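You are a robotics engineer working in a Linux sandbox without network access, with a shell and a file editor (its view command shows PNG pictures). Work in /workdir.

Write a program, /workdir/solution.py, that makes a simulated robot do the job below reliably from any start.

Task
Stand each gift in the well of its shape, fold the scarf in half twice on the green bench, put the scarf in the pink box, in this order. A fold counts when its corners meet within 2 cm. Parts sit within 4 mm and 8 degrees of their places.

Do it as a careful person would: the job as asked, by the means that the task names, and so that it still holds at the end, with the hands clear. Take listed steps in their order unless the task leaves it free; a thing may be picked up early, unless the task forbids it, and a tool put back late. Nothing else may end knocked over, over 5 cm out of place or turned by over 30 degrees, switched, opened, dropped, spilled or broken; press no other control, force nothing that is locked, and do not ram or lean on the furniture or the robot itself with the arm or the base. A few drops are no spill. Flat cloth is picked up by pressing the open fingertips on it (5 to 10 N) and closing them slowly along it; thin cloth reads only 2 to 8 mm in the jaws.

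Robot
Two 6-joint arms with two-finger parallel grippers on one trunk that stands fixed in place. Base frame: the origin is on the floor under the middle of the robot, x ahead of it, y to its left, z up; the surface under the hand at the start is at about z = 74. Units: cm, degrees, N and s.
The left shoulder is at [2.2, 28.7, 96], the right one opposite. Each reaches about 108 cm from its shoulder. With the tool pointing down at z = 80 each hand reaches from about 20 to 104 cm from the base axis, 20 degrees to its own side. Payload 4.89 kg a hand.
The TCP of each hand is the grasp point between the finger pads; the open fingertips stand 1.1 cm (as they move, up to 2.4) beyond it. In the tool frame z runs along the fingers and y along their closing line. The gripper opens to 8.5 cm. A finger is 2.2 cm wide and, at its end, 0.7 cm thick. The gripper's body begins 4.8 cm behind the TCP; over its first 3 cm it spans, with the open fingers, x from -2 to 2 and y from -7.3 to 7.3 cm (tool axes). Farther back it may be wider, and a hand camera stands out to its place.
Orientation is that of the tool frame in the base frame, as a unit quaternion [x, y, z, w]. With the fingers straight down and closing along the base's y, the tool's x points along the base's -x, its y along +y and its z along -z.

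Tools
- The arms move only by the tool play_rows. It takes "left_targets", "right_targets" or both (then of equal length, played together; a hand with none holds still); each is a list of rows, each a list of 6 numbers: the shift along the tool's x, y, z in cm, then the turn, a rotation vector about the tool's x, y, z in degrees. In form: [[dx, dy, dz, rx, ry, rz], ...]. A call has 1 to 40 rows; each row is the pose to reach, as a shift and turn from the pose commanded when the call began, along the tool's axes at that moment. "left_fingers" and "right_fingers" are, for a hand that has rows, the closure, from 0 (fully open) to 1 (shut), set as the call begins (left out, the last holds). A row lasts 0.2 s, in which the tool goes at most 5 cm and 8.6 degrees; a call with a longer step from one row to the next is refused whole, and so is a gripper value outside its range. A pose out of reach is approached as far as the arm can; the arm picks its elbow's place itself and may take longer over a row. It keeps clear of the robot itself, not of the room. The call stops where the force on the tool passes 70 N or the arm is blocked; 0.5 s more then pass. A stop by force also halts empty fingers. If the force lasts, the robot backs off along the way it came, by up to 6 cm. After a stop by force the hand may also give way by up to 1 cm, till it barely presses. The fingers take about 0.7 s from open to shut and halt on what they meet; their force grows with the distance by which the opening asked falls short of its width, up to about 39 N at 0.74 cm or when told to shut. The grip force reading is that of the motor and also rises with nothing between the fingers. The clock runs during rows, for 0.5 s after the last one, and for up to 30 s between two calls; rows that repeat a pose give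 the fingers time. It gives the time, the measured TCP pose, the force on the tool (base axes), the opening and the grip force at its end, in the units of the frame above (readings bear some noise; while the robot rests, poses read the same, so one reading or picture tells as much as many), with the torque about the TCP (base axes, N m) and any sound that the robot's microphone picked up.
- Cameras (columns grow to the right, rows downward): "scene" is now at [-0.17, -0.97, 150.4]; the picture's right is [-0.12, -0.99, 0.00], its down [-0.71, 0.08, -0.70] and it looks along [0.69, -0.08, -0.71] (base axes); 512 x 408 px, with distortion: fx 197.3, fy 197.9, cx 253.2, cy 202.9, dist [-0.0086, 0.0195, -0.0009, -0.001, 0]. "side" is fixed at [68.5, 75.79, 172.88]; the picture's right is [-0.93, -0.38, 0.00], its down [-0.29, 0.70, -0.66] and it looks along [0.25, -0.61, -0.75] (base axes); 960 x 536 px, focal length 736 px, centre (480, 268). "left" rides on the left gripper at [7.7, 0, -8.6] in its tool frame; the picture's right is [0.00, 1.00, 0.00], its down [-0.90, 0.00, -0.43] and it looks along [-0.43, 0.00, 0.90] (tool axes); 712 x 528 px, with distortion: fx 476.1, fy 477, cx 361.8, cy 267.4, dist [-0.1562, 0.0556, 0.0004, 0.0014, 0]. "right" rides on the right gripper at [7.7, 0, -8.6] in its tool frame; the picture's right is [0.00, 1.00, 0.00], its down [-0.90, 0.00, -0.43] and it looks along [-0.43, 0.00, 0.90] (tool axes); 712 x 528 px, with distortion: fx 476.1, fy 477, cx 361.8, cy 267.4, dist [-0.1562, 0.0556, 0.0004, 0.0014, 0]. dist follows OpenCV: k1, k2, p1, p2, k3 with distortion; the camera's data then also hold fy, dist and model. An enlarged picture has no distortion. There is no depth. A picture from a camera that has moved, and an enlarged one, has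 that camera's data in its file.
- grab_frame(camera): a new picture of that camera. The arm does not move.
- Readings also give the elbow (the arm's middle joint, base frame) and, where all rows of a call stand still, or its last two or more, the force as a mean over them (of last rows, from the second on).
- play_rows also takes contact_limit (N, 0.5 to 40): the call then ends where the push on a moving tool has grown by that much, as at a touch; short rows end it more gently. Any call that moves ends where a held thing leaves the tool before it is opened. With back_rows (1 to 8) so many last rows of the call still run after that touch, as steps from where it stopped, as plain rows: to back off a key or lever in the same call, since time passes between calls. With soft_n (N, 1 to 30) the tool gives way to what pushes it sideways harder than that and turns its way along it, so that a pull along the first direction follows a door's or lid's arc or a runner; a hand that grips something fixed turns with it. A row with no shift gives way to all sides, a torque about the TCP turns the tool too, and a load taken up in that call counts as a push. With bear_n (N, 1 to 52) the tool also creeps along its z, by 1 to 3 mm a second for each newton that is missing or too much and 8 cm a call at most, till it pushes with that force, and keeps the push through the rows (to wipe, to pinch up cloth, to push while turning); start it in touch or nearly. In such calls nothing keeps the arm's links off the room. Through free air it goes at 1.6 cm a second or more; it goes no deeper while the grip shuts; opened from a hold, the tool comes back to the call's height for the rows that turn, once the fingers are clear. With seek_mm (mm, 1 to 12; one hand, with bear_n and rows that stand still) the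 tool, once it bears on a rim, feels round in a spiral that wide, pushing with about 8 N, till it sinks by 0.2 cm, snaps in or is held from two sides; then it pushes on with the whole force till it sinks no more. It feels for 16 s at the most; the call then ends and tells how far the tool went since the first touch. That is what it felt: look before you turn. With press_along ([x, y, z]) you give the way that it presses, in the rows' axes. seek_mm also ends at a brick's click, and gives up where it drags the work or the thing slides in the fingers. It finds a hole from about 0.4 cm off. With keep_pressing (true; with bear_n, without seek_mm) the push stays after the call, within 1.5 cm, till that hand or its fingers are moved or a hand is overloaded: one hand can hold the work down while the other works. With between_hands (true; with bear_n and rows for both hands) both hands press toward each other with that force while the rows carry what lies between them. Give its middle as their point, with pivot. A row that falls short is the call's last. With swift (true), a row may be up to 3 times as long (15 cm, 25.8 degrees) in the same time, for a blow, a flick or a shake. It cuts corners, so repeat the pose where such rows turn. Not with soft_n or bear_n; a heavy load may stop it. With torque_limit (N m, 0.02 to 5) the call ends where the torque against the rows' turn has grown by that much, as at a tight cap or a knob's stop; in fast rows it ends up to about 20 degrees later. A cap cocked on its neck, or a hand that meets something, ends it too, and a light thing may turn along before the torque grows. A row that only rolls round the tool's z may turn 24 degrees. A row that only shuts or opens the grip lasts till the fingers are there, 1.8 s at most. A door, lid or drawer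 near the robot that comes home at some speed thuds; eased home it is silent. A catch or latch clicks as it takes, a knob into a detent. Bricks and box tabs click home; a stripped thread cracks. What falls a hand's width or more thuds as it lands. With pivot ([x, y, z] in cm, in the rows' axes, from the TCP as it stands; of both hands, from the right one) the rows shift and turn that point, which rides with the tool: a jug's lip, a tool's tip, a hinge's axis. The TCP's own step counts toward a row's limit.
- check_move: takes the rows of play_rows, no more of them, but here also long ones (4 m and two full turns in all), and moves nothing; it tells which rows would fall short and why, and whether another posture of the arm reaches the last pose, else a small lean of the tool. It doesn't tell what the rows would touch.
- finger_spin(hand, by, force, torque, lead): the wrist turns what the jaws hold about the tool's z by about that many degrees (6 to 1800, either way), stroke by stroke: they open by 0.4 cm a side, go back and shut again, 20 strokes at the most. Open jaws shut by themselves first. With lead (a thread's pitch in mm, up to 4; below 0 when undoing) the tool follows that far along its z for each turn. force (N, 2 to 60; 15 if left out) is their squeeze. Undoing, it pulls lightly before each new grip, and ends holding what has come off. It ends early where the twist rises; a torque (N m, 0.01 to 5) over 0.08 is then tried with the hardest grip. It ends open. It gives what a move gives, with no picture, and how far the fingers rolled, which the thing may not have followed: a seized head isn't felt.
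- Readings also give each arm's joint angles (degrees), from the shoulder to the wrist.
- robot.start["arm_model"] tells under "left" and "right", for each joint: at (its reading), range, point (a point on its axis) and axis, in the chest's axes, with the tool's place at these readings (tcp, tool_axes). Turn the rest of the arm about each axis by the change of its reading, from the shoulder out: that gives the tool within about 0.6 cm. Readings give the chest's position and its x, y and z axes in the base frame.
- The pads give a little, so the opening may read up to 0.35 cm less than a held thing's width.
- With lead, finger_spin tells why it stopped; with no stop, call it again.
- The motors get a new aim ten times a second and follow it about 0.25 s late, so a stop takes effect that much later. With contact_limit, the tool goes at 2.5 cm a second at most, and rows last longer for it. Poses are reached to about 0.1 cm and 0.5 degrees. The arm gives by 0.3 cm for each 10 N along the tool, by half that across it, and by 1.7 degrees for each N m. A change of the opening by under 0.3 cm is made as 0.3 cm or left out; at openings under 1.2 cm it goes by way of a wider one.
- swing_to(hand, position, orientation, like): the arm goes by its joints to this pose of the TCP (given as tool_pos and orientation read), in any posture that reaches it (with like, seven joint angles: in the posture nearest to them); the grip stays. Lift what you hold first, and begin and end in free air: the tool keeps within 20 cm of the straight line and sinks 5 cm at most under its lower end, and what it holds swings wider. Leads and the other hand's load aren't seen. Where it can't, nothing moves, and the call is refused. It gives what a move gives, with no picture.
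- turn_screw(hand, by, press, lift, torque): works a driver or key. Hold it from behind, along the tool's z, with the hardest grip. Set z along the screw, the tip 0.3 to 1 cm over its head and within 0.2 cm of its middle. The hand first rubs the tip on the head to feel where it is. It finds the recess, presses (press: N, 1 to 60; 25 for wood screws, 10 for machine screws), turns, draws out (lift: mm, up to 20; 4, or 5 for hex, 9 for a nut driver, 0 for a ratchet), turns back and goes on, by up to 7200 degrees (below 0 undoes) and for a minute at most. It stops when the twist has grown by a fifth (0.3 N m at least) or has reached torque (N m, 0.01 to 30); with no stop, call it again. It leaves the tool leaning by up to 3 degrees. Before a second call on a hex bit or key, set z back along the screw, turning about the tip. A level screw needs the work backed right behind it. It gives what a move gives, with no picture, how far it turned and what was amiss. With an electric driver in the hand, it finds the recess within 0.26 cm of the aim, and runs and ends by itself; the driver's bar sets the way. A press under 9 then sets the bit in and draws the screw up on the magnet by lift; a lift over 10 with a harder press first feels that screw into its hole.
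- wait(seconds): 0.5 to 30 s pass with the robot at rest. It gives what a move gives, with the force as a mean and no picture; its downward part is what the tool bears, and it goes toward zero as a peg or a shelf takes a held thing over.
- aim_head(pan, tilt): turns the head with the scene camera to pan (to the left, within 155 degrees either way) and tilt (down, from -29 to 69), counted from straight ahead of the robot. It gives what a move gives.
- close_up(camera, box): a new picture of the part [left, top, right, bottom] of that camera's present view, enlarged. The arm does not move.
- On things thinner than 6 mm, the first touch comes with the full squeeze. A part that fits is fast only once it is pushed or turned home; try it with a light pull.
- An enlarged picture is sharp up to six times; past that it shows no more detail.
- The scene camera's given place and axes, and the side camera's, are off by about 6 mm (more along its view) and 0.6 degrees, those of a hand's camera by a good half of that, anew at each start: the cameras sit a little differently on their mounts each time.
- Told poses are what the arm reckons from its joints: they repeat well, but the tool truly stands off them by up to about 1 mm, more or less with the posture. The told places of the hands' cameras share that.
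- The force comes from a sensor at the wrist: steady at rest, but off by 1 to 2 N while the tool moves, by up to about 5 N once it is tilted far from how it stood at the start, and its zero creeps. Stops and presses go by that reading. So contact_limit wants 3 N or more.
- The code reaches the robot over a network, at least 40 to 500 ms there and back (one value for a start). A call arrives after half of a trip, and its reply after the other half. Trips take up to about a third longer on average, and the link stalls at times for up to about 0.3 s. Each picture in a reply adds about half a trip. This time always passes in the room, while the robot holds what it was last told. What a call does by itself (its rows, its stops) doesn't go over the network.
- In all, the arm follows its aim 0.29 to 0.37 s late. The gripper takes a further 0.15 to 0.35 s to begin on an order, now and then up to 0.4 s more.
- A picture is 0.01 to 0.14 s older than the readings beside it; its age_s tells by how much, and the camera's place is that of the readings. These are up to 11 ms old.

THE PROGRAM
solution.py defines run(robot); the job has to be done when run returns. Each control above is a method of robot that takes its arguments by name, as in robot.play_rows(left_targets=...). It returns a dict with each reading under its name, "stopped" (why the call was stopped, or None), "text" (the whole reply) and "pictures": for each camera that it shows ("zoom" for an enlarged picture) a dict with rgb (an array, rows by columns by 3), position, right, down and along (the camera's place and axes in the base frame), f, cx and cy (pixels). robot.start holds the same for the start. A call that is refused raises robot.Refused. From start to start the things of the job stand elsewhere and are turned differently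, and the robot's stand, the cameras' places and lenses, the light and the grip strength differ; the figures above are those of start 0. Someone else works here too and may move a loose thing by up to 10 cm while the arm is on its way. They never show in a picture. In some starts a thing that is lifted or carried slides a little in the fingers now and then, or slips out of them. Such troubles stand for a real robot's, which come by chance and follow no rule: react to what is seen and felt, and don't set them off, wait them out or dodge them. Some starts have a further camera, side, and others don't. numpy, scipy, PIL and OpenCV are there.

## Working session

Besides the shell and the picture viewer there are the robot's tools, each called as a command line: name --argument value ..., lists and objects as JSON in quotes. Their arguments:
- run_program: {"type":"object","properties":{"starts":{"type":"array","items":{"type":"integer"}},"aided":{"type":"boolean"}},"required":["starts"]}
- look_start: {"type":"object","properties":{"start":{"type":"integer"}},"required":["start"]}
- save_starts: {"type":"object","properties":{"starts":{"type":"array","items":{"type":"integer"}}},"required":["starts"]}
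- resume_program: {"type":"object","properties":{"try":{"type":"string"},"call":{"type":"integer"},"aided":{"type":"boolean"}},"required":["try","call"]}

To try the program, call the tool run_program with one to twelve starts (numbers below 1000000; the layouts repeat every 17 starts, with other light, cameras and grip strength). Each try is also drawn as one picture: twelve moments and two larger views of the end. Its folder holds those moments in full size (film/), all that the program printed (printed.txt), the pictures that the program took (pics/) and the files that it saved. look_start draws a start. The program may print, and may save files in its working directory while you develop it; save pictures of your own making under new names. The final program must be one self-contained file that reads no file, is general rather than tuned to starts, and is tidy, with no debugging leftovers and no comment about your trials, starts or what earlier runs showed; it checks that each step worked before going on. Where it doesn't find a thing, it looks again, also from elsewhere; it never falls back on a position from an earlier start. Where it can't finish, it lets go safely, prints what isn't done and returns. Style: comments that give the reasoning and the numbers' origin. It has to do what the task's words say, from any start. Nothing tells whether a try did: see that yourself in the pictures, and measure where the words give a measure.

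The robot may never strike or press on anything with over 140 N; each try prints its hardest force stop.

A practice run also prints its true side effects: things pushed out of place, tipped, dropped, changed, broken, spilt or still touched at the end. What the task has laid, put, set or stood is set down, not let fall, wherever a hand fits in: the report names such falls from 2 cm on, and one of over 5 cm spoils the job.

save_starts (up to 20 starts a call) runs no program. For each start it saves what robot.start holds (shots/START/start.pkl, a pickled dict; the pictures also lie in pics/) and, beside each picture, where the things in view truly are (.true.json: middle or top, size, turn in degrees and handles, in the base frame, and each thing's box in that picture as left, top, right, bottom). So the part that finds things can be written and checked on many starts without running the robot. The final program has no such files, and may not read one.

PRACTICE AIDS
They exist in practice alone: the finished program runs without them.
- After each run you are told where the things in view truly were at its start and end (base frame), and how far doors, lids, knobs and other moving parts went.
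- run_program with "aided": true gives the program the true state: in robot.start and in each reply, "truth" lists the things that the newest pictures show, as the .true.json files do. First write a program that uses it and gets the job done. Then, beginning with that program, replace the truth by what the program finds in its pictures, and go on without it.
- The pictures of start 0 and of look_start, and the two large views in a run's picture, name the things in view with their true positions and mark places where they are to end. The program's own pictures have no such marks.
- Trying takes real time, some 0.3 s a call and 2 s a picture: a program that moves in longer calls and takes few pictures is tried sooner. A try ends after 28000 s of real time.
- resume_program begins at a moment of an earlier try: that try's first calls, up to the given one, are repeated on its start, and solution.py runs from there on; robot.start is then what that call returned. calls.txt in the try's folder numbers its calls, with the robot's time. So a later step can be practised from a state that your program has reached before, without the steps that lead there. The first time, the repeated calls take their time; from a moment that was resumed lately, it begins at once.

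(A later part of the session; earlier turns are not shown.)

```bash
cd /workdir; grep -vE "^  (slid|hover|grip) " runs/044_*/log.txt | cut -c1-200
```

```text
cal [ 83.93 -23.49  73.99] 0.07408152092426762 [-0.16 -0.28  0.26 -0.08 -0.07  0.18] 0.9915254237288136 73.99
ring box t 43.8 3.6 16 0
DROP ring box [ 72.37 -24.47  78.31]
TROUBLE dropped on purpose
  box [0. 0. 0.] 0.0
  marks [42.0, 1.4]
  stray ring box 0.79 0.66 [ 73.08 -23.91  76.11] 88 err [-0.13 -0.02 -0.02] tilt 90
  turn 3.8 0 0 -> [ 63.68 -23.45  77.19] 90 -2
  regrip 3.69 [0.02 0.02 0.04]
   MOVED ring box [74.7, -23.8, 76.2] [63.6, -23.4, 75.8] 90 call 65 pic 12
  marks [1.4, 57.1]
  stray ring box 0.82 0.55 [ 63.68 -24.99  75.67] 88 err [ 0.02 -0.09 -0.08] tilt 90
  turn 3.8 90 60 -> [ 63.03 -23.51  76.78] 0 28
  regrip 3.69 [0.04 0.04 0.03]
   MOVED ring box [63.6, -23.4, 75.8] [64.6, -23.5, 75.5] 0 call 86 pic 15
  marks [3.9, 0.2]
  stray ring box 0.85 0.6 [ 64.55 -23.53  73.92] 0 err [-0.05 -0.03 -0.08] tilt 0
ring box t 172.6 3.6 -1 0
  in 0 0 True [0.01 0.01 0.  ] [0.3, -0.7, 0.5]
  sits ring box 0.6 [-0.08 -0.02  0.  ] 0.0 err [-0.23 -0.05 -0.01] tilt 0
pill box t 202.3 3.2 0 0
DROP pill box [ 71.26 -26.91  78.37]
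TROUBLE dropped on purpose
   MOVED pill box [64.0, -3.4, 75.2] [68.9, -26.9, 75.6] 90 call 131 pic 24
  box [0. 0. 0.] 0.0
  marks [1.1, 27.0]
  stray pill box 0.72 0.63 [ 70.13 -26.9   75.63] 91 err [0.03 0.   0.01] tilt 90
  turn 3.1 0 0 -> [ 63.71 -23.51  77.  ] 0 -1
  regrip 0.68 [ 0.   -0.02 -0.02]
TROUBLE the jaws missed the pill box
   MOVED pill box [68.9, -26.9, 75.6] [61.0, -20.4, 75.6] 90 call 155 pic 28
  marks [25.3, 0.7]
  stray pill box 0.74 0.63 [ 60.27 -21.29  75.7 ] 93 err [-0.    0.06  0.04] tilt 90
  turn 2.8 -30 0 -> [ 63.68 -23.51  77.1 ] 90 0
  regrip 2.39 [ 0.03 -0.06  0.03]
   MOVED pill box [61.0, -20.4, 75.6] [63.7, -23.5, 75.6] 90 call 184 pic 34
  marks [1.2, 24.6]
  stray pill box 0.74 0.62 [ 64.89 -23.48  75.62] 88 err [-0.01  0.01  0.06] tilt 90
  turn 3.1 0 0 -> [ 63.63 -23.51  77.  ] 0 2
  regrip 3.19 [ 0.   -0.01 -0.03]
  marks [0.9, 26.2]
  stray pill box 0.73 0.6 [ 64.92 -23.25  75.57] 89 err [ 0.02 -0.06 -0.01] tilt 90
  turn 3.2 0 0 -> [ 63.66 -23.51  77.01] 0 1
  regrip 3.16 [ 0.03 -0.01  0.03]
   MOVED pill box [63.7, -23.2, 75.6] [63.7, -24.4, 75.6] 90 call 229 pic 40
  marks [0.9, 25.5]
  stray pill box 0.73 0.62 [ 64.88 -24.44  75.66] 89 err [-0.02 -0.05  0.08] tilt 90
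  turn 3.1 0 0 -> [ 63.66 -23.51  77.  ] 0 1
  regrip 3.16 [ 0.02 -0.02  0.  ]
   MOVED pill box [63.7, -24.4, 75.6] [63.7, -23.5, 75.6] 90 call 252 pic 43
  marks [0.8, 24.1]
  stray pill box 0.74 0.61 [ 64.83 -23.46  75.53] 88 err [-0.07  0.04 -0.03] tilt 90
  turn 3.1 0 0 -> [ 63.63 -23.51  77.  ] 0 2
  regrip 3.16 [ 0.02  0.02 -0.01]
TROUBLE the pill box could not be stood up again
scarf ring t 523.6 2.2 0 0
DROP scarf ring [ 72.5  -33.64  78.27]
TROUBLE dropped on purpose
  box [0. 0. 0.] 0.0
  stray scarf ring 0.52 0.55 [ 76.15 -33.36  75.95] 56 err [ 0.05 -0.02 -0.08] tilt 122
  turn 2.2 0 0 -> [ 63.68 -18.42  76.56] 90 -56
  regrip 2.08 [-0.03 -0.    0.02]
   MOVED scarf ring [75.1, -33.3, 76.7] [63.7, -20.3, 75.2] 180 call 346 pic 60
  stray scarf ring 0.57 0.64 [ 63.6  -20.39  73.92] 2 err [-0.1  -0.05 -0.08] tilt 180
scarf ring t 668.0 2.2 -4 0
TROUBLE the fingers met something on their way round the scarf ring
  box [-0.   0.4  0. ] 0.0
  stray scarf ring 0.53 0.62 [ 63.64 -20.39  73.9 ] 2 err [-0.07 -0.05 -0.1 ] tilt 180
scarf ring t 758.8 2.2 -2 0
TROUBLE the fingers met something on their way round the scarf ring
   MOVED pill box [63.8, -23.9, 75.6] [63.7, -25.1, 75.6] 90 call 447 pic 85
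  box [-0.   0.4  0. ] 0.0
  stray scarf ring 0.5 0.6 [ 63.75 -20.5   73.88] 6 err [-0.01 -0.1  -0.13] tilt 180
scarf ring t 851.1 2.2 -4 0
   MOVED pill box [63.7, -25.1, 75.6] [63.7, -35.2, 75.6] 90 call 501 pic 99
  in 0 0 True [-0.02  0.02 -0.02] [0.8, 0.0, 0.5]
  sits scarf ring 0.52 [-0.05 -0.02  0.  ] 0.0 err [-0.1  -0.07 -0.01] tilt 180
locket box t 944.1 2.8 -51 -90
DROP locket box [ 72.6  -26.26  78.26]
TROUBLE dropped on purpose
  box [0. 0. 0.] 0.0
  marks [54.9, 1.0]
  stray locket box 0.7 0.65 [ 74.01 -24.93  75.96] 94 err [ 0.   -0.04  0.08] tilt 90
  turn 4.3 0 0 -> [ 63.7  -35.83  76.7 ] -90 4
  regrip 4.28 [ 0.07 -0.07  0.09]
   MOVED locket box [75.3, -25.0, 75.8] [62.2, -41.4, 75.4] 90 call 583 pic 115
  marks [64.8, 0.9]
  stray locket box 0.74 0.59 [ 60.82 -41.47  75.37] 89 err [-0.08 -0.06 -0.  ] tilt 90
  turn 4.1 0 0 -> [ 63.7  -35.89  76.72] 90 -1
  regrip 4.15 [-0.02  0.01  0.08]
   MOVED pill box [63.8, -35.0, 75.6] [64.0, -32.9, 75.6] 90 call 612 pic 121
   MOVED locket box [62.2, -41.4, 75.4] [63.2, -40.7, 75.3] 0 call 612 pic 121
  marks [7.8, 0.8]
  stray locket box 0.72 0.58 [ 63.18 -40.76  73.9 ] 0 err [-0.02 -0.06 -0.1 ] tilt 0
locket box t 1142.7 2.8 85 -90
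   MOVED pill box [64.0, -32.9, 75.6] [64.3, -28.4, 75.6] 90 call 663 pic 134
  in 0 0 True [ 0.04 -0.01  0.03] [-0.1, -0.8, 0.7]
  sits locket box 0.61 [-0.05  0.1   0.  ] 0.0 err [-0.1   0.14 -0.01] tilt 0
brooch box t 1233.7 3.46 11 -90
DROP brooch box [ 71.89 -29.81  79.04]
TROUBLE dropped on purpose
  box [0. 0. 0.] 0.0
  marks [7.9, 0.8]
  stray brooch box 0.76 0.6 [ 71.92 -29.78  76.95] 1 err [-0.01  0.02 -0.  ] tilt 0
brooch box t 1330.0 3.46 -51 -90
  in 0 0 True [ 0.05 -0.01  0.19] [0.1, -0.4, 0.5]
  sits brooch box 0.41 [-0.06 -0.32  0.  ] -1.1 err [-0.11 -0.37 -0.66] tilt 23
scent bottle t 1413.7 1.8 46 -90
DROP scent bottle [ 73.36 -37.54  79.89]
TROUBLE dropped on purpose
  box [0. 0. 0.] 0.0
  marks [9.9, 1.0]
  stray scent bottle 0.73 0.5 [ 74.23 -37.84  75.98] 1 err [-0.03 -0.04 -0.17] tilt 0
lipstick case t 1511.1 2.1 26 0
DROP lipstick case [ 85.11 -38.77  78.25]
TROUBLE dropped on purpose
  box [0. 0. 0.] 0.0
  marks [22.3, 0.9]
  stray lipstick case 0.45 0.6 [ 85.09 -38.73  76.17] 0 err [-0.01 -0.03 -0.03] tilt 0
lipstick case t 1605.5 2.1 22 0
  in 0 0 True [-0.02  0.04  0.04] [0.9, -0.6, 0.4]
  sits lipstick case 0.68 [-0.08  0.06  0.  ] 0.0 err [-0.13  0.02 -0.01] tilt 0
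scent bottle t 1681.4 1.8 26 -90
  in 0 0 True [-0.03  0.04  0.7 ] [0.8, -0.6, 1.3]
  in 0.13 0 True [-0.    0.12  0.72] [0.3, -0.6, 1.3]
  in -0.13 0 True [-0.   -0.17  0.71] [0.5, -0.8, 1.8]
  in 0 0.12 True [-0.14  0.01  0.7 ] [0.3, -0.7, 2.1]
  in 0 -0.12 True [ 0.13 -0.03  0.7 ] [0.6, -0.6, 1.4]
  in 0.28 0 True [0.02 0.27 0.71] [0.4, -0.6, 1.1]
  in -0.28 0 True [ 0.01 -0.26  0.71] [0.4, -0.8, 2.1]
  in 0.45 0 True [0.07 0.47 0.7 ] [0.3, -0.9, 2.0]
  in -0.45 0 True [-0.   -0.46 -0.3 ] [0.1, -0.9, 1.8]
  sits scent bottle 0.51 [-0.05  0.22  0.  ] 0.0 err [-0.09  0.08  0.04] tilt 0
TROUBLE not in its well: pill box
TROUBLE not in its well: pill box
```

```bash
cd /workdir; ls; wc -l src/*.py dev/*.py; cat src/a_core.py
```

```text
dev
pics
runs
shots
solution.py
src
start0
v
   275 src/a_core.py
    91 src/b_box.py
    75 src/c2_stray.py
   119 src/c_gifts.py
   117 src/d_station.py
   355 src/e_place.py
   324 src/f_scarf.py
    53 dev/base.py
   111 dev/cl.py
    11 dev/data.py
    15 dev/drops.py
    30 dev/e1.py
    15 dev/e10.py
    17 dev/e11.py
    27 dev/e12.py
    16 dev/e13.py
    19 dev/e14.py
    29 dev/e2.py
    10 dev/e3.py
    16 dev/e4.py
     9 dev/e5.py
    18 dev/e6.py
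    26 dev/e7.py
    14 dev/e8.py
    23 dev/e9.py
    89 dev/g1.py
     2 dev/g2.py
     4 dev/g3.py
     4 dev/g4.py
     6 dev/g5.py
     8 dev/g6.py
    39 dev/g7.py
    10 dev/g8.py
    19 dev/g9.py
    54 dev/hook.py
    11 dev/lib.py
    43 dev/m1.py
    19 dev/m2.py
    13 dev/mont.py
    16 dev/s1.py
    14 dev/s2.py
    18 dev/s3.py
    34 dev/s4.py
    23 dev/s5.py
    19 dev/s6.py
    15 dev/s7.py
    10 dev/s8.py
    11 dev/summ.py
    12 dev/t1.py
    21 dev/t2.py
    14 dev/t3.py
    26 dev/t4.py
    21 dev/t5.py
    19 dev/t6.py
  2409 total
import contextlib
import copy
import itertools
import re

import cv2
import numpy as np
from scipy.optimize import least_squares
from scipy.spatial import cKDTree
from scipy.spatial.distance import cdist
from scipy.spatial.transform import Rotation
from scipy.stats import theilslopes

# Lengths are in cm, angles in degrees and forces in N, in the robot's base frame.

UP = np.array([0.0, 0.0, 1.0])
SIDE = {"left": 1, "right": -1}
FULL_OPENING = 8.5
CAMERA = np.array([7.7, 0.0, -8.6])     # in the tool's frame


class Trouble(Exception):
    """A step did not work out."""


def turn(axis, angle):
    return Rotation.from_euler(axis, angle, degrees=True)


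def heading(angle):
    return turn("z", angle).apply([1.0, 0.0, 0.0])


def wrap(angle, period=360.0):
    return (angle + period / 2) % period - period / 2


class Pose:
    """A place and an orientation; a * b is b, given in a's axes, in the frame that holds a."""

    def __init__(self, p=(0, 0, 0), r=None):
        self.p = np.array(p, float)
        self.r = Rotation.identity() if r is None else r

    def __mul__(self, other):
        return Pose(self.apply(other.p), self.r * other.r)

    def __add__(self, shift):
        return Pose(self.p + shift, self.r)

    def apply(self, points):
        return self.p + self.r.apply(points)

    def inv(self):
        return Pose(-self.r.inv().apply(self.p), self.r.inv())

    def at_height(self, z):
        return Pose([self.p[0], self.p[1], z], self.r)

    @property
    def yaw(self):
        x = self.r.apply([1, 0, 0])
        return np.degrees(np.arctan2(x[1], x[0]))

    @property
    def tilt(self):
        return np.degrees(np.arccos(np.clip(self.r.apply(UP)[2], -1, 1)))


# ---------------------------------------------------------------- the hands

def fingers_down(yaw=0.0, lean=0.0):
    """At yaw 0 the jaws close along y and the camera is on the robot's side; lean tips the fingers away from it."""
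    return turn("z", yaw) * turn("y", -lean) * Rotation.from_quat([0, 1, 0, 0])


def tip_length(opening):
    """How far the fingertips stand beyond the TCP; measured by touching the bench at these openings."""
    return np.interp(opening, [0, 1.7, 3.0, 4.3, 6.4, 8.5], [2.44, 2.42, 2.37, 2.22, 1.8, 1.1])


def tips_at(point, rotation, opening=0.0):
    """The TCP pose that puts the middle between the fingertips at this point."""
    return Pose(np.asarray(point, float) - rotation.apply(UP) * tip_length(opening), rotation)


def camera_at(point, yaw=0.0, slant=0.0):
    """The TCP pose that puts the hand's camera at this point, looking `slant` ahead of straight down."""
    rotation = fingers_down(yaw, slant - 25.5)      # on its mount the camera slants by 25.5 degrees
    return Pose(np.asarray(point, float) - rotation.apply(CAMERA), rotation)


class Arms:
    """Moves the hands along straight lines between poses and keeps the newest readings."""

    def __init__(self, robot):
        self.robot = robot
        self.now = robot.start
        self.asked = {hand: FULL_OPENING for hand in SIDE}

    def pose(self, hand):
        return Pose(self.now[hand + "_tool_pos"], Rotation.from_quat(self.now[hand + "_orientation"]))

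    def opening(self, hand):
        return self.now[hand + "_grip_width"]

    def grips_gift(self, hand):
        return self.opening(hand) > max(self.asked[hand], 1.0) + 0.4

    def rows(self, hand, poses):
        back = self.pose(hand).inv()
        steps = [back * pose for pose in poses]
        return [[float(v) for v in (*s.p, *s.r.as_rotvec(degrees=True))] for s in steps]

    def move(self, paths, step=4.5, swing=8.0, opening=None, **options):
        """Takes each hand through its list of poses, at `step` cm and `swing` degrees a row at most.

        A pose given twice is a short halt, which keeps the lagging arm from cutting that corner.
        Returns why the move was stopped, or None.
        """
        last = {hand: self.pose(hand) for hand in paths}
        poses = {hand: [] for hand in paths}
        for goals in zip(*paths.values()):
            legs = {hand: last[hand].inv() * goal for hand, goal in zip(paths, goals)}
            count = max(max(np.linalg.norm(leg.p) / step, np.degrees(leg.r.magnitude()) / swing) for leg in legs.values())
            count = max(1, int(np.ceil(count)))
            for hand, leg in legs.items():
                for share in np.arange(1, count + 1) / count:
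                    poses[hand].append(last[hand] * Pose(leg.p * share, Rotation.from_rotvec(leg.r.as_rotvec() * share)))
                last[hand] = poses[hand][-1]
        if opening is not None:
            self.asked.update(dict.fromkeys(paths, opening))
            options.update({hand + "_fingers": float(np.clip(1 - opening / FULL_OPENING, 0, 1)) for hand in paths})
        first = 0
        while first < len(poses[hand]):
            targets = {hand + "_targets": self.rows(hand, poses[hand][first:first + 40]) for hand in paths}    # a call's limit
            self.now = self.robot.play_rows(**targets, **options)
            parted = re.search(r"row (\d+).*left the tool", self.now["stopped"] or "")
            if parted and all(self.opening(hand) > 7 for hand in paths):
                first += int(parted[1])         # wide open jaws have lost nothing: they came off the cloth they pressed
            elif self.now["stopped"]:
                return self.now["stopped"]
            else:
                first += 40
        return None

    def go(self, paths, **options):
        """A move through free air: nothing may stop it, and it has to arrive."""
        stopped = self.move(paths, **options)
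        if stopped:
            raise Trouble("a move was stopped: " + stopped)
        for hand, path in paths.items():
            if np.linalg.norm(self.pose(hand).p - path[-1].p) > 2.0:
                raise Trouble(f"the {hand} hand did not get to {np.round(path[-1].p)}")

    def settle(self, hand, goal):
        """Poses are reached to 1 mm but told to 0.1 mm, so what is left over can be taken out."""
        for _ in range(3):
            left_over = self.pose(hand).inv() * goal
            if np.linalg.norm(left_over.p) < 0.035 and np.degrees(left_over.r.magnitude()) < 0.5:
                return
            self.go({hand: [goal, goal]})

    def set_jaws(self, hands, opening):
        self.move({hand: [self.pose(hand)] for hand in hands}, opening=opening)

    def touch(self, hand, depth):
        """Goes down slowly by `depth` at most, till the tool meets something."""
        if not self.move({hand: [self.pose(hand) + -depth * UP]}, step=0.3, contact_limit=3.5):
            raise Trouble(f"the {hand} hand met no surface")

    def reaches(self, hand, poses):
        answer = self.robot.check_move(**{hand + "_targets": self.rows(hand, poses)})
        return "every row is in reach" in answer["text"]


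# ---------------------------------------------------------------- pictures

class View:
    """A picture with its camera. `mount` is how the camera sits off its told place: shift and turn in its own axes."""

    def __init__(self, picture, mount=np.zeros(6)):
        self.picture = picture
        told = np.array([picture["right"], picture["down"], picture["along"]], float)
        self.origin = np.array(picture["position"], float) + mount[:3] @ told
        self.axes = Rotation.from_rotvec(mount[3:], degrees=True).as_matrix() @ told
        self.focal = np.array([picture["f"], picture.get("fy") or picture["f"]])
        self.centre = np.array([picture["cx"], picture["cy"]])
        self.lens = np.zeros(5) if picture.get("dist") is None else np.array(picture["dist"], float)
        self.size = np.array(picture["rgb"].shape[1::-1])
        self.told = Pose(picture["position"], Rotation.from_matrix(told.T))
        self._tones = None

    @property
    def tones(self):
        """Log colours: in them shade, exposure and a colour cast are mere offsets."""
        if self._tones is None:
            self._tones = np.log(cv2.GaussianBlur(self.picture["rgb"].astype(np.float32), (0, 0), 0.8) + 8)
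        return self._tones

    def project(self, points):
        local = (np.asarray(points) - self.origin) @ self.axes.T
        x, y = np.moveaxis(np.clip(local[..., :2] / np.maximum(local[..., 2:], 0.1), -3, 3), -1, 0)
        k1, k2, p1, p2, k3 = self.lens
        rr = x * x + y * y
        scale = 1 + rr * (k1 + rr * (k2 + rr * k3))
        bent = [x * scale + 2 * p1 * x * y + p2 * (rr + 2 * x * x), y * scale + p1 * (rr + 2 * y * y) + 2 * p2 * x * y]
        return self.centre + self.focal * np.stack(bent, -1)

    def shows(self, pixels, margin=3):
        return ((pixels > margin) & (pixels < self.size - 1 - margin)).all(-1)


def sample(image, pixels):
    """The image's values at these (column, row) places, in an array of their shape."""
    flat = pixels.reshape(-1, 2).astype(np.float32)
    count, width = len(flat), 1024                              # remap wants a 2-D list of places
    grid = np.resize(flat, (-(-count // width), width, 2))
    values = cv2.remap(image, grid, None, cv2.INTER_LINEAR, borderMode=cv2.BORDER_REPLICATE)
    return values.reshape((-1,) + image.shape[2:])[:count].reshape(pixels.shape[:-1] + image.shape[2:])


def plan_grid(centre, half, pitch):
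    """Points of a level plane round `centre`: x grows with the row, y with the column."""
    xs, ys = (np.arange(-round(h / pitch), round(h / pitch) + 1) * pitch for h in half)
    return np.stack(np.meshgrid(xs, ys, [0.0], indexing="ij"), -1)[:, :, 0] + centre


def unit(vectors):
    return vectors / np.maximum(np.linalg.norm(vectors, axis=-1, keepdims=True), 1e-9)


def edge_normals(view, points, along):
    """Pixels of points on edges that run `along`, and the unit normals to these edges in the picture."""
    pixels = view.project(points)
    tangent = unit(view.project(points + 0.01 * along) - pixels)
    return pixels, tangent[..., ::-1] * [1, -1]


def strongest_step(view, pixels, normals, reach, strength):
    """Looks `reach` pixels either way along each normal for the strongest step in tone.

    Returns where it is, to a fraction of a pixel, and how strong; `strength` rates the changes in tone.
    """
    offsets = np.arange(-reach - 1.5, reach + 1.6, 0.5)
    tones = sample(view.tones, pixels[:, None] + normals[:, None] * offsets[:, None])
    steps = strength(tones[:, 4:] - tones[:, :-4])
    best, each = steps[:, 1:-1].argmax(1) + 1, np.arange(len(pixels))
    before, peak, after = steps[each, best - 1], steps[each, best], steps[each, best + 1]
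    offset = offsets[best + 2] + 0.25 * np.clip((before - after) / np.minimum(before - 2 * peak + after, -1e-6), -1, 1)
    return pixels + normals * offset[:, None], peak * view.shows(pixels, reach + 2)


# ---------------------------------------------------------------- shapes

def rectangle(x, y, bevel=0.0):
    """Outlines run anticlockwise, seen from above."""
    half = np.array([[x / 2, y / 2 - bevel], [x / 2 - bevel, y / 2], [bevel - x / 2, y / 2], [-x / 2, y / 2 - bevel]])
    corners = np.vstack([half, -half])
    return corners if bevel else corners[::2]


def oval(x, y, sides=16):
    angles = np.arange(sides) * 2 * np.pi / sides
    return np.c_[-np.sin(angles) * x / 2, np.cos(angles) * y / 2]


def along_outline(outline, z, pitch):
    """Points about `pitch` apart on a level outline, and its direction at each."""
    points, directions = [], []
    for a, b in zip(outline, np.roll(outline, -1, 0)):
        count = max(1, int(np.linalg.norm(b - a) / pitch))
        points += [[*(a + (b - a) * share), z] for share in (np.arange(count) + 0.5) / count]
        directions += [[*unit(b - a), 0.0]] * count
    return np.array(points), np.array(directions)
```

```bash
cd /workdir; cat src/b_box.py src/c_gifts.py
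```

```text
# ---------------------------------------------------------------- the pink box
# Its frame stands on the bench under its middle, with y along its length, away from the wells.
# All sizes were measured in pictures from several sides.

BOX_SIZE = (24.5, 36.7)
BOX_RIM, BOX_FLOOR, INSERT_TOP, WELL_FLOOR = 3.0, 0.4, 2.2, 1.2     # heights over the bench
INSERT_EDGE = -6.0                                                  # the insert fills the box up to this y
INSERT = np.array([0.0, -12.0, INSERT_TOP])                         # its middle
COMPARTMENT = np.array([0.0, 6.0, BOX_FLOOR])                       # middle of the rest, 24 cm square
WELLS = {   # middle and rim; each rim stands 1.2 mm off its gift
    "locket box": ((-8.7, -9.36), oval(3.04, 4.44)),
    "scarf ring": ((-2.9, -9.36), oval(2.44, 2.44)),
    "pill box": ((2.9, -9.36), oval(3.44, 3.44)),
    "ring box": ((8.7, -9.36), rectangle(3.84, 3.84)),
    "brooch box": ((-5.8, -14.76), oval(4.27, 4.27, 6)),
    "lipstick case": ((0.0, -14.76), rectangle(2.34, 2.34)),
    "scent bottle": ((5.8, -14.76), rectangle(2.04, 4.04)),
}
BENCH_GREEN, BOX_PINK, INSERT_CREAM, WELL_SHADE = (80, 110, 85), (210, 170, 170), (190, 178, 155), (125, 116, 100)


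def brightness_and_tint(tones):
    """Tints count double: unlike brightness, they do not change in the shade of an arm."""
    mean = tones.mean(-1, keepdims=True)
    return (0.5 * mean + 2.0 * (tones - mean)).astype(np.float32)


def box_drawing(pitch):
    """The box from above, with a strip of bench round it."""
    grid = plan_grid(np.zeros(3), np.array(BOX_SIZE) / 2 + 2.5, pitch)
    drawing = np.full(grid.shape, BENCH_GREEN, np.uint8)

    def paint(outline, colour):
        corners = (outline - grid[0, 0, :2])[:, ::-1] / pitch
        cv2.fillPoly(drawing, [np.int32(corners * 16)], colour, cv2.LINE_AA, 4)

    paint(rectangle(*BOX_SIZE), BOX_PINK)
    paint(rectangle(23.8, 12.0) + INSERT[:2], INSERT_CREAM)
    for middle, rim in WELLS.values():
        paint(rim + middle, WELL_SHADE)
    return brightness_and_tint(np.log(drawing + 8.0))


def match_box(view, middle, half, pitch, yaws):
    """Slides and turns the drawing over the picture. Returns the best pose and its correlation."""
    drawing = box_drawing(pitch)
    tones = brightness_and_tint(view.tones)
    level = plan_grid(np.zeros(3), np.add(half, np.array(drawing.shape[:2]) * pitch / 2), pitch)
    best = (-1.0, None)
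    for yaw in yaws:
        grid = turn("z", yaw).apply(level.reshape(-1, 3)).reshape(level.shape) + middle
        scores = cv2.matchTemplate(sample(tones, view.project(grid + INSERT_TOP * UP)), drawing, cv2.TM_CCOEFF_NORMED)
        _, score, _, (column, row) = cv2.minMaxLoc(scores)
        if score > best[0]:
            best = (score, Pose(grid[row + len(drawing) // 2, column + drawing.shape[1] // 2], turn("z", yaw)))
    return best[1], best[0]


def fit_wells(pictures, box, mount, names, calibrate=False):
    """Lays the rims of these wells on the pictures' edges.

    With `calibrate` the camera's mount is fitted as well, which takes views from several sides.
    Returns the box, the mount and the share of the rims that was found in its place.
    """
    rims = [along_outline(WELLS[name][1] + WELLS[name][0], INSERT_TOP, 0.3) for name in names]
    points, along = (np.vstack(part) for part in zip(*rims))

    def unpack(x):
        return Pose(box.p + [x[0], x[1], 0], turn("z", x[2]) * box.r), x[3:] if calibrate else mount

    def misses(x):
        pose, guess = unpack(x)
        off = [((View(picture, guess).project(pose.apply(points)) - found) * normals).sum(1)[clear]
               for picture, (found, normals, clear) in zip(pictures, edges)]
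        return np.concatenate(off + [x * 0.5])      # a weak pull to the told values fixes what no view shows

    x = np.r_[0.0, 0.0, 0.0, mount if calibrate else []]
    for reach in (0.7, 0.45, 0.25, 0.12, 0.08):
        pose, guess = unpack(x)
        edges = []
        for view in (View(picture, guess) for picture in pictures):
            pixels, normals = edge_normals(view, pose.apply(points), pose.r.apply(along))
            scale = view.focal[0] / np.linalg.norm(pose.apply(points).mean(0) - view.origin)
            # Seen from above these normals point into the well, which is darker than the insert's top.
            found, step = strongest_step(view, pixels, normals, max(2, round(reach * scale)), lambda d: -d.mean(-1))
            edges.append((found, normals, step > 0.025))
        fit = least_squares(misses, x, loss="cauchy", f_scale=max(0.5, 4 * reach))
        x = fit.x
    return (*unpack(x), (np.abs(fit.fun[:-len(x)]) < 1.2).sum() / (len(points) * len(pictures)))


# ---------------------------------------------------------------- the gifts

class Gift:
    """A prism with bevelled ends. Its frame is in the middle of its foot, turned as it stands in its well."""

    def __init__(self, name, colour, outline, size, body, bevel, period, grips, mark, grip_height=1.2, circle=None):
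        self.name, self.tint, self.period = name, np.array(colour), period
        self.grips, self.mark, self.grip_height = grips, mark, grip_height
        self.height = circle[1] if circle else body
        levels = [(0.1, 0.0), (0.0, 0.15), (0.0, body - bevel), (bevel, body)]
        self.rings = np.array([[[x, y, z] for x, y in outline(*np.subtract(size, 2 * inset))] for inset, z in levels])
        self.circle = np.c_[oval(circle[0], circle[0]), [circle[1]] * 16] if circle else np.zeros((0, 3))
        self.hull = np.vstack([along_outline(outline(*size), z, 0.4)[0] for z in (0.0, body / 2, body)] + [self.circle])
        self.middle = np.array([0.0, 0.0, body / 2])

    def in_well(self):
        """The part of it that shows over the insert."""
        part = copy.copy(self)
        part.rings = np.maximum(self.rings, [-np.inf, -np.inf, INSERT_TOP - WELL_FLOOR])
        return part

    def edges(self, pose, view):
        """Points on the edges that this view shows, and the edges' directions."""
        corners = pose.apply(self.rings.reshape(-1, 3))
        contour = corners[cv2.convexHull(view.project(corners).astype(np.float32), returnPoints=False)[:, 0]]
        shoulder, up = pose.apply(self.rings[2]), pose.r.apply(UP)
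        lines = [np.stack([loop, np.roll(loop, -1, 0)], 1) for loop in (contour, shoulder, pose.apply(self.circle))]
        facing = (np.cross(lines[1][:, 1] - shoulder, up) * (view.origin - shoulder)).sum(1) > 0
        lines = np.vstack([lines[0], lines[1][facing], lines[2][:len(lines[2]) * int(up @ (view.origin - pose.p) > 0)]])
        steps = lines[:, 1] - lines[:, 0]
        ends = np.cumsum(np.linalg.norm(np.cross(steps, unit(view.origin - pose.p)), axis=1))
        place = np.interp((np.arange(70) + 0.5) / 70 * ends[-1], np.r_[0, ends], np.arange(len(ends) + 1))
        line = place.astype(int)
        return lines[line, 0] + steps[line] * (place - line)[:, None], unit(steps[line])


WHITE = np.array([0.17, 0.14])     # tints are taken against the bench's
FINGER_ROW = 340                    # from this row down, the fingers stand in a hand's picture
ANY_WAY = range(0, 180, 15)
# period: the turn after which it looks the same; grips: (width, directions in which the jaws may close);
# mark: height and width of the seam, band or cap that tells its top from its foot.
GIFTS = [
    Gift("ring box", (1.1, 0.2), lambda x, y: rectangle(x, y, 0.3), (3.6, 3.6), 3.0, 0.25, 90, [(3.6, (0, 90))], (2.0, 0.25)),
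    Gift("pill box", (0.25, -0.1), oval, (3.2, 3.2), 2.4, 0.15, 0, [(3.2, ANY_WAY)], (1.6, 0.25)),
    Gift("scarf ring", (0.15, 0.1), oval, (2.2, 2.2), 2.4, 0.05, 0, [(2.2, ANY_WAY)], None, circle=(1.36, 2.4)),
    Gift("locket box", (-0.15, 0.9), oval, (2.8, 4.2), 2.6, 0.35, 180, [(2.8, (0,)), (4.2, (90,))], (1.75, 0.25)),
    Gift("brooch box", (-0.65, -0.3), lambda x, y: oval(x, y, 6), (4.0, 4.0), 2.7, 0.3, 60, [(3.46, (0, 60, 120))], (1.8, 0.25)),
    Gift("scent bottle", (0.8, 0.3), lambda x, y: rectangle(x, y, 0.3), (1.8, 3.8), 3.25, 0.25, 180,
         [(1.8, (0,)), (3.8, (90,))], (3.8, 0.9), circle=(1.1, 4.3)),
    Gift("lipstick case", (0.1, 0.05), lambda x, y: rectangle(x, y, 0.15), (2.1, 2.1), 6.4, 0.1, 90, [(2.1, (0, 90))],
         (2.6, 0.75), grip_height=3.3),
]


def edge_support(view, points, along, shifts, slack):
    """For each shift of these edges: how much of them lies on steps in tone that run their way, from 0 to 1."""
    normals = edge_normals(view, points, along)[1]
    normals *= max(1.3, slack * view.focal[0] / np.linalg.norm(points[0] - view.origin))
    pixels = view.project(points + shifts[:, None])
    across, lengthwise = (np.linalg.norm(sample(view.tones, pixels + way) - sample(view.tones, pixels - way), axis=-1)
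                          for way in (normals, normals[:, ::-1] * [1, -1]))
    support = np.maximum(across - lengthwise, 0) / (across + lengthwise + 0.1)      # 0.1 is well over the grain
    return (support * view.shows(pixels)).mean(1)


def fit_gift(view, gift, pose, ways, axis, swing):
    """Searches from coarse to fine for the pose in which the gift's edges lie best on the picture's.

    It is shifted by up to each of `ways` and turned by up to `swing` about `axis`. Returns the pose and its support.
    """
    ways, turn_step = np.array(ways, float), 10.0
    count = max(2, round(np.linalg.norm(ways, axis=1).max() / 0.15))
    for _ in range(3):
        shifts = np.array(list(itertools.product(np.linspace(-1, 1, 2 * count + 1), repeat=len(ways)))) @ ways
        middle, best = pose.apply(gift.middle), (-1.0, None)
        for angle in np.arange(-round(swing / turn_step), round(swing / turn_step) + 1) * turn_step:
            turned = Pose(middle, Rotation.from_rotvec(angle * np.array(axis), degrees=True) * pose.r) * Pose(-gift.middle)
            support = edge_support(view, *gift.edges(turned, view), shifts, 0.6 * np.linalg.norm(ways, axis=1).max() / count)
            if support.max() > best[0]:
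                best = (support.max(), turned + shifts[support.argmax()])
        pose, ways, count = best[1], ways / count, 3
        swing, turn_step = min(swing, turn_step * 0.67), turn_step / 3
    return pose, best[0]


def tint(tones):
    return tones[..., [0, 2]] - tones[..., [1]]


def tint_error(view, gift, pose, bench_tint):
    """How far the gift's tint is from its own, which glare may wash out by two thirds toward that of white."""
    outline = view.project(pose.apply(gift.hull))
    inside = outline.mean(0) + np.multiply.outer([0.5, 0.8], outline - outline.mean(0))
    seen = np.median(tint(sample(view.tones, inside)).reshape(-1, 2), 0) - bench_tint
    return min(np.linalg.norm(seen - WHITE - share * (gift.tint - WHITE)) for share in np.linspace(0.33, 1, 9))


def odd_spots(view, grid):
    """The places of a plan grid, 0.25 cm fine, where something of a gift's size stands out from its surroundings."""
    pixels = view.project(grid)
    looks = sample(brightness_and_tint(view.tones), pixels)
    looks = np.clip((looks - np.median(looks, (0, 1))) * 50 + 128, 0, 255).astype(np.uint8)
    odd = np.linalg.norm(looks.astype(np.float32) - cv2.medianBlur(looks, 45), axis=-1) / 50
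    odd = cv2.GaussianBlur(np.minimum(odd, 0.5), (0, 0), 3.5)
    peaks = (odd == cv2.dilate(odd, np.ones((15, 15)))) & (odd > 0.15)
    return grid[peaks & view.shows(pixels, 15) & (pixels[..., 1] < FINGER_ROW)]


def hand_clearance(pose, opening, points):
    """The least distance from the gripper and its camera to these points."""
    local = pose.inv().apply(points)
    behind = tip_length(opening) - local[:, 2]
    half_x = np.interp(behind, [0, 3.5, 5, 7.2, 9, 14], [1.1, 1.2, 1.5, 2.0, 3.8, 5.0])
    half_y = opening / 2 + np.interp(behind, [0, 1.3, 3.7, 5.5, 9], [0.8, 1.0, 2.2, 3.2, 3.4])
    gaps = np.c_[np.abs(local[:, 0]) - half_x, np.abs(local[:, 1]) - half_y, -behind]
    camera = np.linalg.norm(local - CAMERA, axis=1) - 2.3
    return np.minimum(np.linalg.norm(np.maximum(gaps, 0), axis=1), camera).min()
```

```bash
cd /workdir; cat src/c2_stray.py src/d_station.py
```

```text
# ---------------------------------------------------------------- a gift that has fallen and may lie any way

def colours_of(view, gift, pose):
    """Some 300 colours from inside the gift's outline."""
    outline = view.project(pose.apply(gift.hull))
    inside = np.zeros(view.tones.shape[:2], np.uint8)
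    cv2.fillConvexPoly(inside, cv2.convexHull(np.int32(0.85 * outline + 0.15 * outline.mean(0))), 1)
    colours = brightness_and_tint(view.tones)[inside > 0]
    return colours[::max(1, len(colours) // 300)]


def likeness(view, colours):
    """For each pixel, from 0 to 1: how much nearer its colour is to these than to what is common in the picture."""
    looks = brightness_and_tint(view.tones)[::3, ::3]
    flat = looks.reshape(-1, 3)
    own, common = cKDTree(colours).query(flat, [15])[0], cKDTree(flat[::17]).query(flat, [50])[0]
    return cv2.resize((common / (common + own + 1e-6)).reshape(looks.shape[:2]).astype(np.float32), tuple(view.size))


def best_blob(views, colours, grid):
    """The point of a grid in space that looks most like the middle of a thing with these colours, and how much."""
    score = 0
    for view in views:
        pixels = view.project(grid)
        likely = sample(cv2.GaussianBlur(likeness(view, colours), (0, 0), 15), pixels)      # 15 pixels are 0.8 cm
        score = score + likely * (view.shows(pixels) & (pixels[..., 1] < FINGER_ROW + 60)) / len(views)
    return grid[score.argmax()], score.max()


def cube(half, count):
    return np.array(list(itertools.product(np.linspace(-half, half, count), repeat=3)))


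def mark_contrast(views, gift, pose):
    """How much the gift's seam, band or cap stands out from what is over and under it."""
    z, half = gift.mark
    points, along = along_outline(gift.circle[:, :2] if z > gift.rings[3, 0, 2] else gift.rings[1, :, :2], z, 0.2)
    normals, points, up = pose.r.apply(np.cross(along, UP)), pose.apply(points), pose.r.apply(UP)
    total = 0.0
    for view in views:
        facing = points[(normals * unit(view.origin - points)).sum(1) > 0.3]
        if len(facing):
            heights = np.add.outer(np.linspace(-0.25, 0.25, 11), [-half, 0, half])         # the pose is that uncertain
            under, on, over = np.moveaxis(sample(view.tones, view.project(facing + heights[..., None, None] * up)), 1, 0)
            total += np.sqrt(np.maximum(((on - under) * (on - over)).sum(-1), 0)).sum(1).max()
    return total


def fit_stray(views, gift, middle):
    """Fits all six freedoms of the gift to the edges in several pictures. Returns the pose and its support."""
    def rated(point, rotation, shifts, slack):
        pose = Pose(point, rotation) * Pose(-gift.middle)
        support = np.mean([edge_support(view, *gift.edges(pose, view), shifts, slack) for view in views], 0)
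        return support.max(), point + shifts[support.argmax()], rotation

    def refined(fit, angle):
        for turns in np.eye(3):
            rotations = (Rotation.from_rotvec(share * angle * turns, degrees=True) * fit[2] for share in (0, -1, 1))
            fit = max((rated(fit[1], r, cube(angle / 45, 3), angle / 50) for r in rotations), key=lambda fit: fit[0])
        return fit

    # Either way up it has nearly the same outline, so its axis is tried over half a sphere, in steps of 20 degrees.
    fits = [rated(middle, Rotation.from_euler("ZYZ", [way, tilt, roll], degrees=True), cube(0.9, 5), 0.3)
            for tilt in (0, 20, 40, 60, 80) for way in np.linspace(0, 360, 1 + tilt // 5, endpoint=False)
            for roll in range(0, max(gift.period, 1), 22)]
    for keep, angle in ((16, 14), (10, 10), (6, 7), (4, 5), (3, 3), (2, 2)):
        fits = [refined(fit, angle) for fit in sorted(fits, key=lambda fit: -fit[0])[:keep]]
    support, point, rotation = max(fits, key=lambda fit: fit[0])
    poses = [Pose(point, rotation * turn("x", flip)) * Pose(-gift.middle) for flip in (0, 180)]
    if not gift.mark:
        return min(poses, key=lambda pose: pose.tilt), support
    note("  marks", [round(float(mark_contrast(views, gift, pose)), 1) for pose in poses])
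    return max(poses, key=lambda pose: mark_contrast(views, gift, pose)), support


# ---------------------------------------------------------------- the bench

class Station:
    """The robot at its bench. All measuring is done with the right hand's camera, calibrated on the box."""

    def __init__(self, robot):
        self.robot, self.arms = robot, Arms(robot)
        self.camera_in_hand = self.arms.pose("right").inv() * View(robot.start["pictures"]["right"]).told
        self.mount = np.zeros(6)
        self.level = 74.0           # the bench's height as told, until it has been touched
        self.box = None

    def look(self):
        return View(self.robot.grab_frame(camera="right")["pictures"]["right"], self.mount)

    def hand_in(self, view):
        """The right hand's pose at the moment of this picture."""
        return view.told * self.camera_in_hand.inv()

    def travel(self, hand, goal, opening=None):
        """Takes an empty hand there, over the tops of all things: the tallest stands 7.6 cm high, in its well."""
        here = self.arms.pose(hand)
        safe = self.level + 8.6 + tip_length(0)
        if here.p[2] < safe - 0.3:
            self.arms.go({hand: [here.at_height(safe)] * 2}, step=3)
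        self.arms.go({hand: [goal.at_height(max(goal.p[2], safe))] + [goal] * 3}, opening=opening)

    def look_at(self, point, height, slant):
        """A picture with this point in its middle; where the arm is too short, from nearer its shoulder."""
        inward = np.sign(-42 - point[1])        # the right arm stands at y = -42
        for more, aside in ((0, 0), (8, 0), (8, 8), (16, 8), (16, 16), (24, 16), (32, 20)):
            slopes = np.tan(np.radians([min(slant + more, 55), aside]))
            pose = camera_at(point + height * np.array([-slopes[0], inward * slopes[1], 1]), 0, min(slant + more, 55))
            if self.arms.reaches("right", [pose]):
                self.travel("right", pose, FULL_OPENING)
                return self.look()
        raise Trouble(f"there is no view of {np.round(point)}")

    def look_round(self, point):
        """Pictures of this point from near, from the left, the front and the right."""
        views = []
        for yaw in (-65, 0, 65):
            for less in (0, 15, 30):        # the nearer to the front, the less the arm has to stretch
                way = yaw - np.sign(yaw) * less
                pose = camera_at(point + 24 * UP - (11 + less / 5) * heading(way), way, 32 + less / 3)
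                if self.arms.reaches("right", [pose]):
                    self.travel("right", pose, FULL_OPENING)
                    views.append(self.look())
                    break
        if len(views) < 2:
            raise Trouble(f"there are no near views of {np.round(point)}")
        return views

    def park(self, hand):
        self.travel(hand, Pose([48, 48 * SIDE[hand], self.level + 28], fingers_down()), FULL_OPENING)

    def spot_box(self):
        """Finds the box to about 2 cm with the head's camera, and looks round if it is not in the first picture."""
        picture = self.robot.start["pictures"]["scene"]
        for pan in (0, -30, 30, None):
            box, match = match_box(View(picture), [85, 0, self.level], (45, 60), 1.0, range(0, 360, 8))
            if match > 0.5:
                return box
            if pan is not None:
                self.park("left")
                self.park("right")
                self.robot.aim_head(pan=pan, tilt=45)
                picture = self.robot.grab_frame(camera="scene")["pictures"]["scene"]
        raise Trouble("the pink box was not found")

    def sight_box(self, near):
        """Finds the box to a few millimetres with the hand's camera. Returns it and the picture."""
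        for height, reach in ((36, 12), (44, 20)):
            view = self.look_at(near.apply([-3, -6, 0]), height, 8)
            box, match = match_box(view, near.p, (reach, reach), 0.4, near.yaw + np.arange(-24, 25, 2))
            if match > 0.45:
                return box, view
        raise Trouble("the hand's camera does not show the pink box")

    def survey(self):
        """Feels for the bench's height, then fits the box and the camera's mount to views of the wells from three sides."""
        box = self.spot_box()
        self.park("left")
        box, view = self.sight_box(box)
        self.travel("right", tips_at(box.apply(COMPARTMENT + [-5, 0, 1.5]), fingers_down(), FULL_OPENING))
        self.arms.touch("right", 3.5)
        self.level = self.arms.pose("right").p[2] - tip_length(FULL_OPENING) - BOX_FLOOR
        box, pictures = box.at_height(self.level), [view.picture]
        for yaw, place in ((90, [-1, -15.5, 15]), (0, [-5, -12, 15]), (-90, [-4, -8.5, 15])):
            self.travel("right", Pose(box.apply(place), fingers_down(yaw)))
            pictures.append(self.look().picture)
        self.box, self.mount, found = fit_wells(pictures, box, self.mount, list(WELLS), calibrate=True)
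        note("cal", self.box.p, self.box.yaw, self.mount, found, self.level)
        if found < 0.5:
            raise Trouble("the wells were not made out")

    def follow_box(self):
        """Fits the box anew if it is no longer where it was."""
        box = self.sight_box(self.box)[0]
        note("  box", box.p - self.box.p, box.yaw - self.box.yaw)
        if np.linalg.norm(box.p - self.box.p) > 1.0 or abs(wrap(box.yaw - self.box.yaw)) > 3:
            pictures = [view.picture for view in self.look_round(box.apply(INSERT))]
            self.box = fit_wells(pictures, box, self.mount, list(WELLS))[0]

    def ground(self, points):
        """The height of the bench, the box's floor or the insert's top under these points."""
        local = self.box.inv().apply(points)
        inside = (np.abs(local[..., :2]) < np.array(BOX_SIZE) / 2).all(-1)
        return self.level + inside * np.where(local[..., 1] < INSERT_EDGE, INSERT_TOP, BOX_FLOOR)

    def bench_tint(self, view):
        """The bench's tint in this picture: the commonest one among the greenish."""
        tints = tint(view.tones[:FINGER_ROW:4, ::4]).reshape(-1, 2)
        green = tints[tints.sum(1) <= np.percentile(tints.sum(1), 30)]
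        return np.median(green, 0)
```

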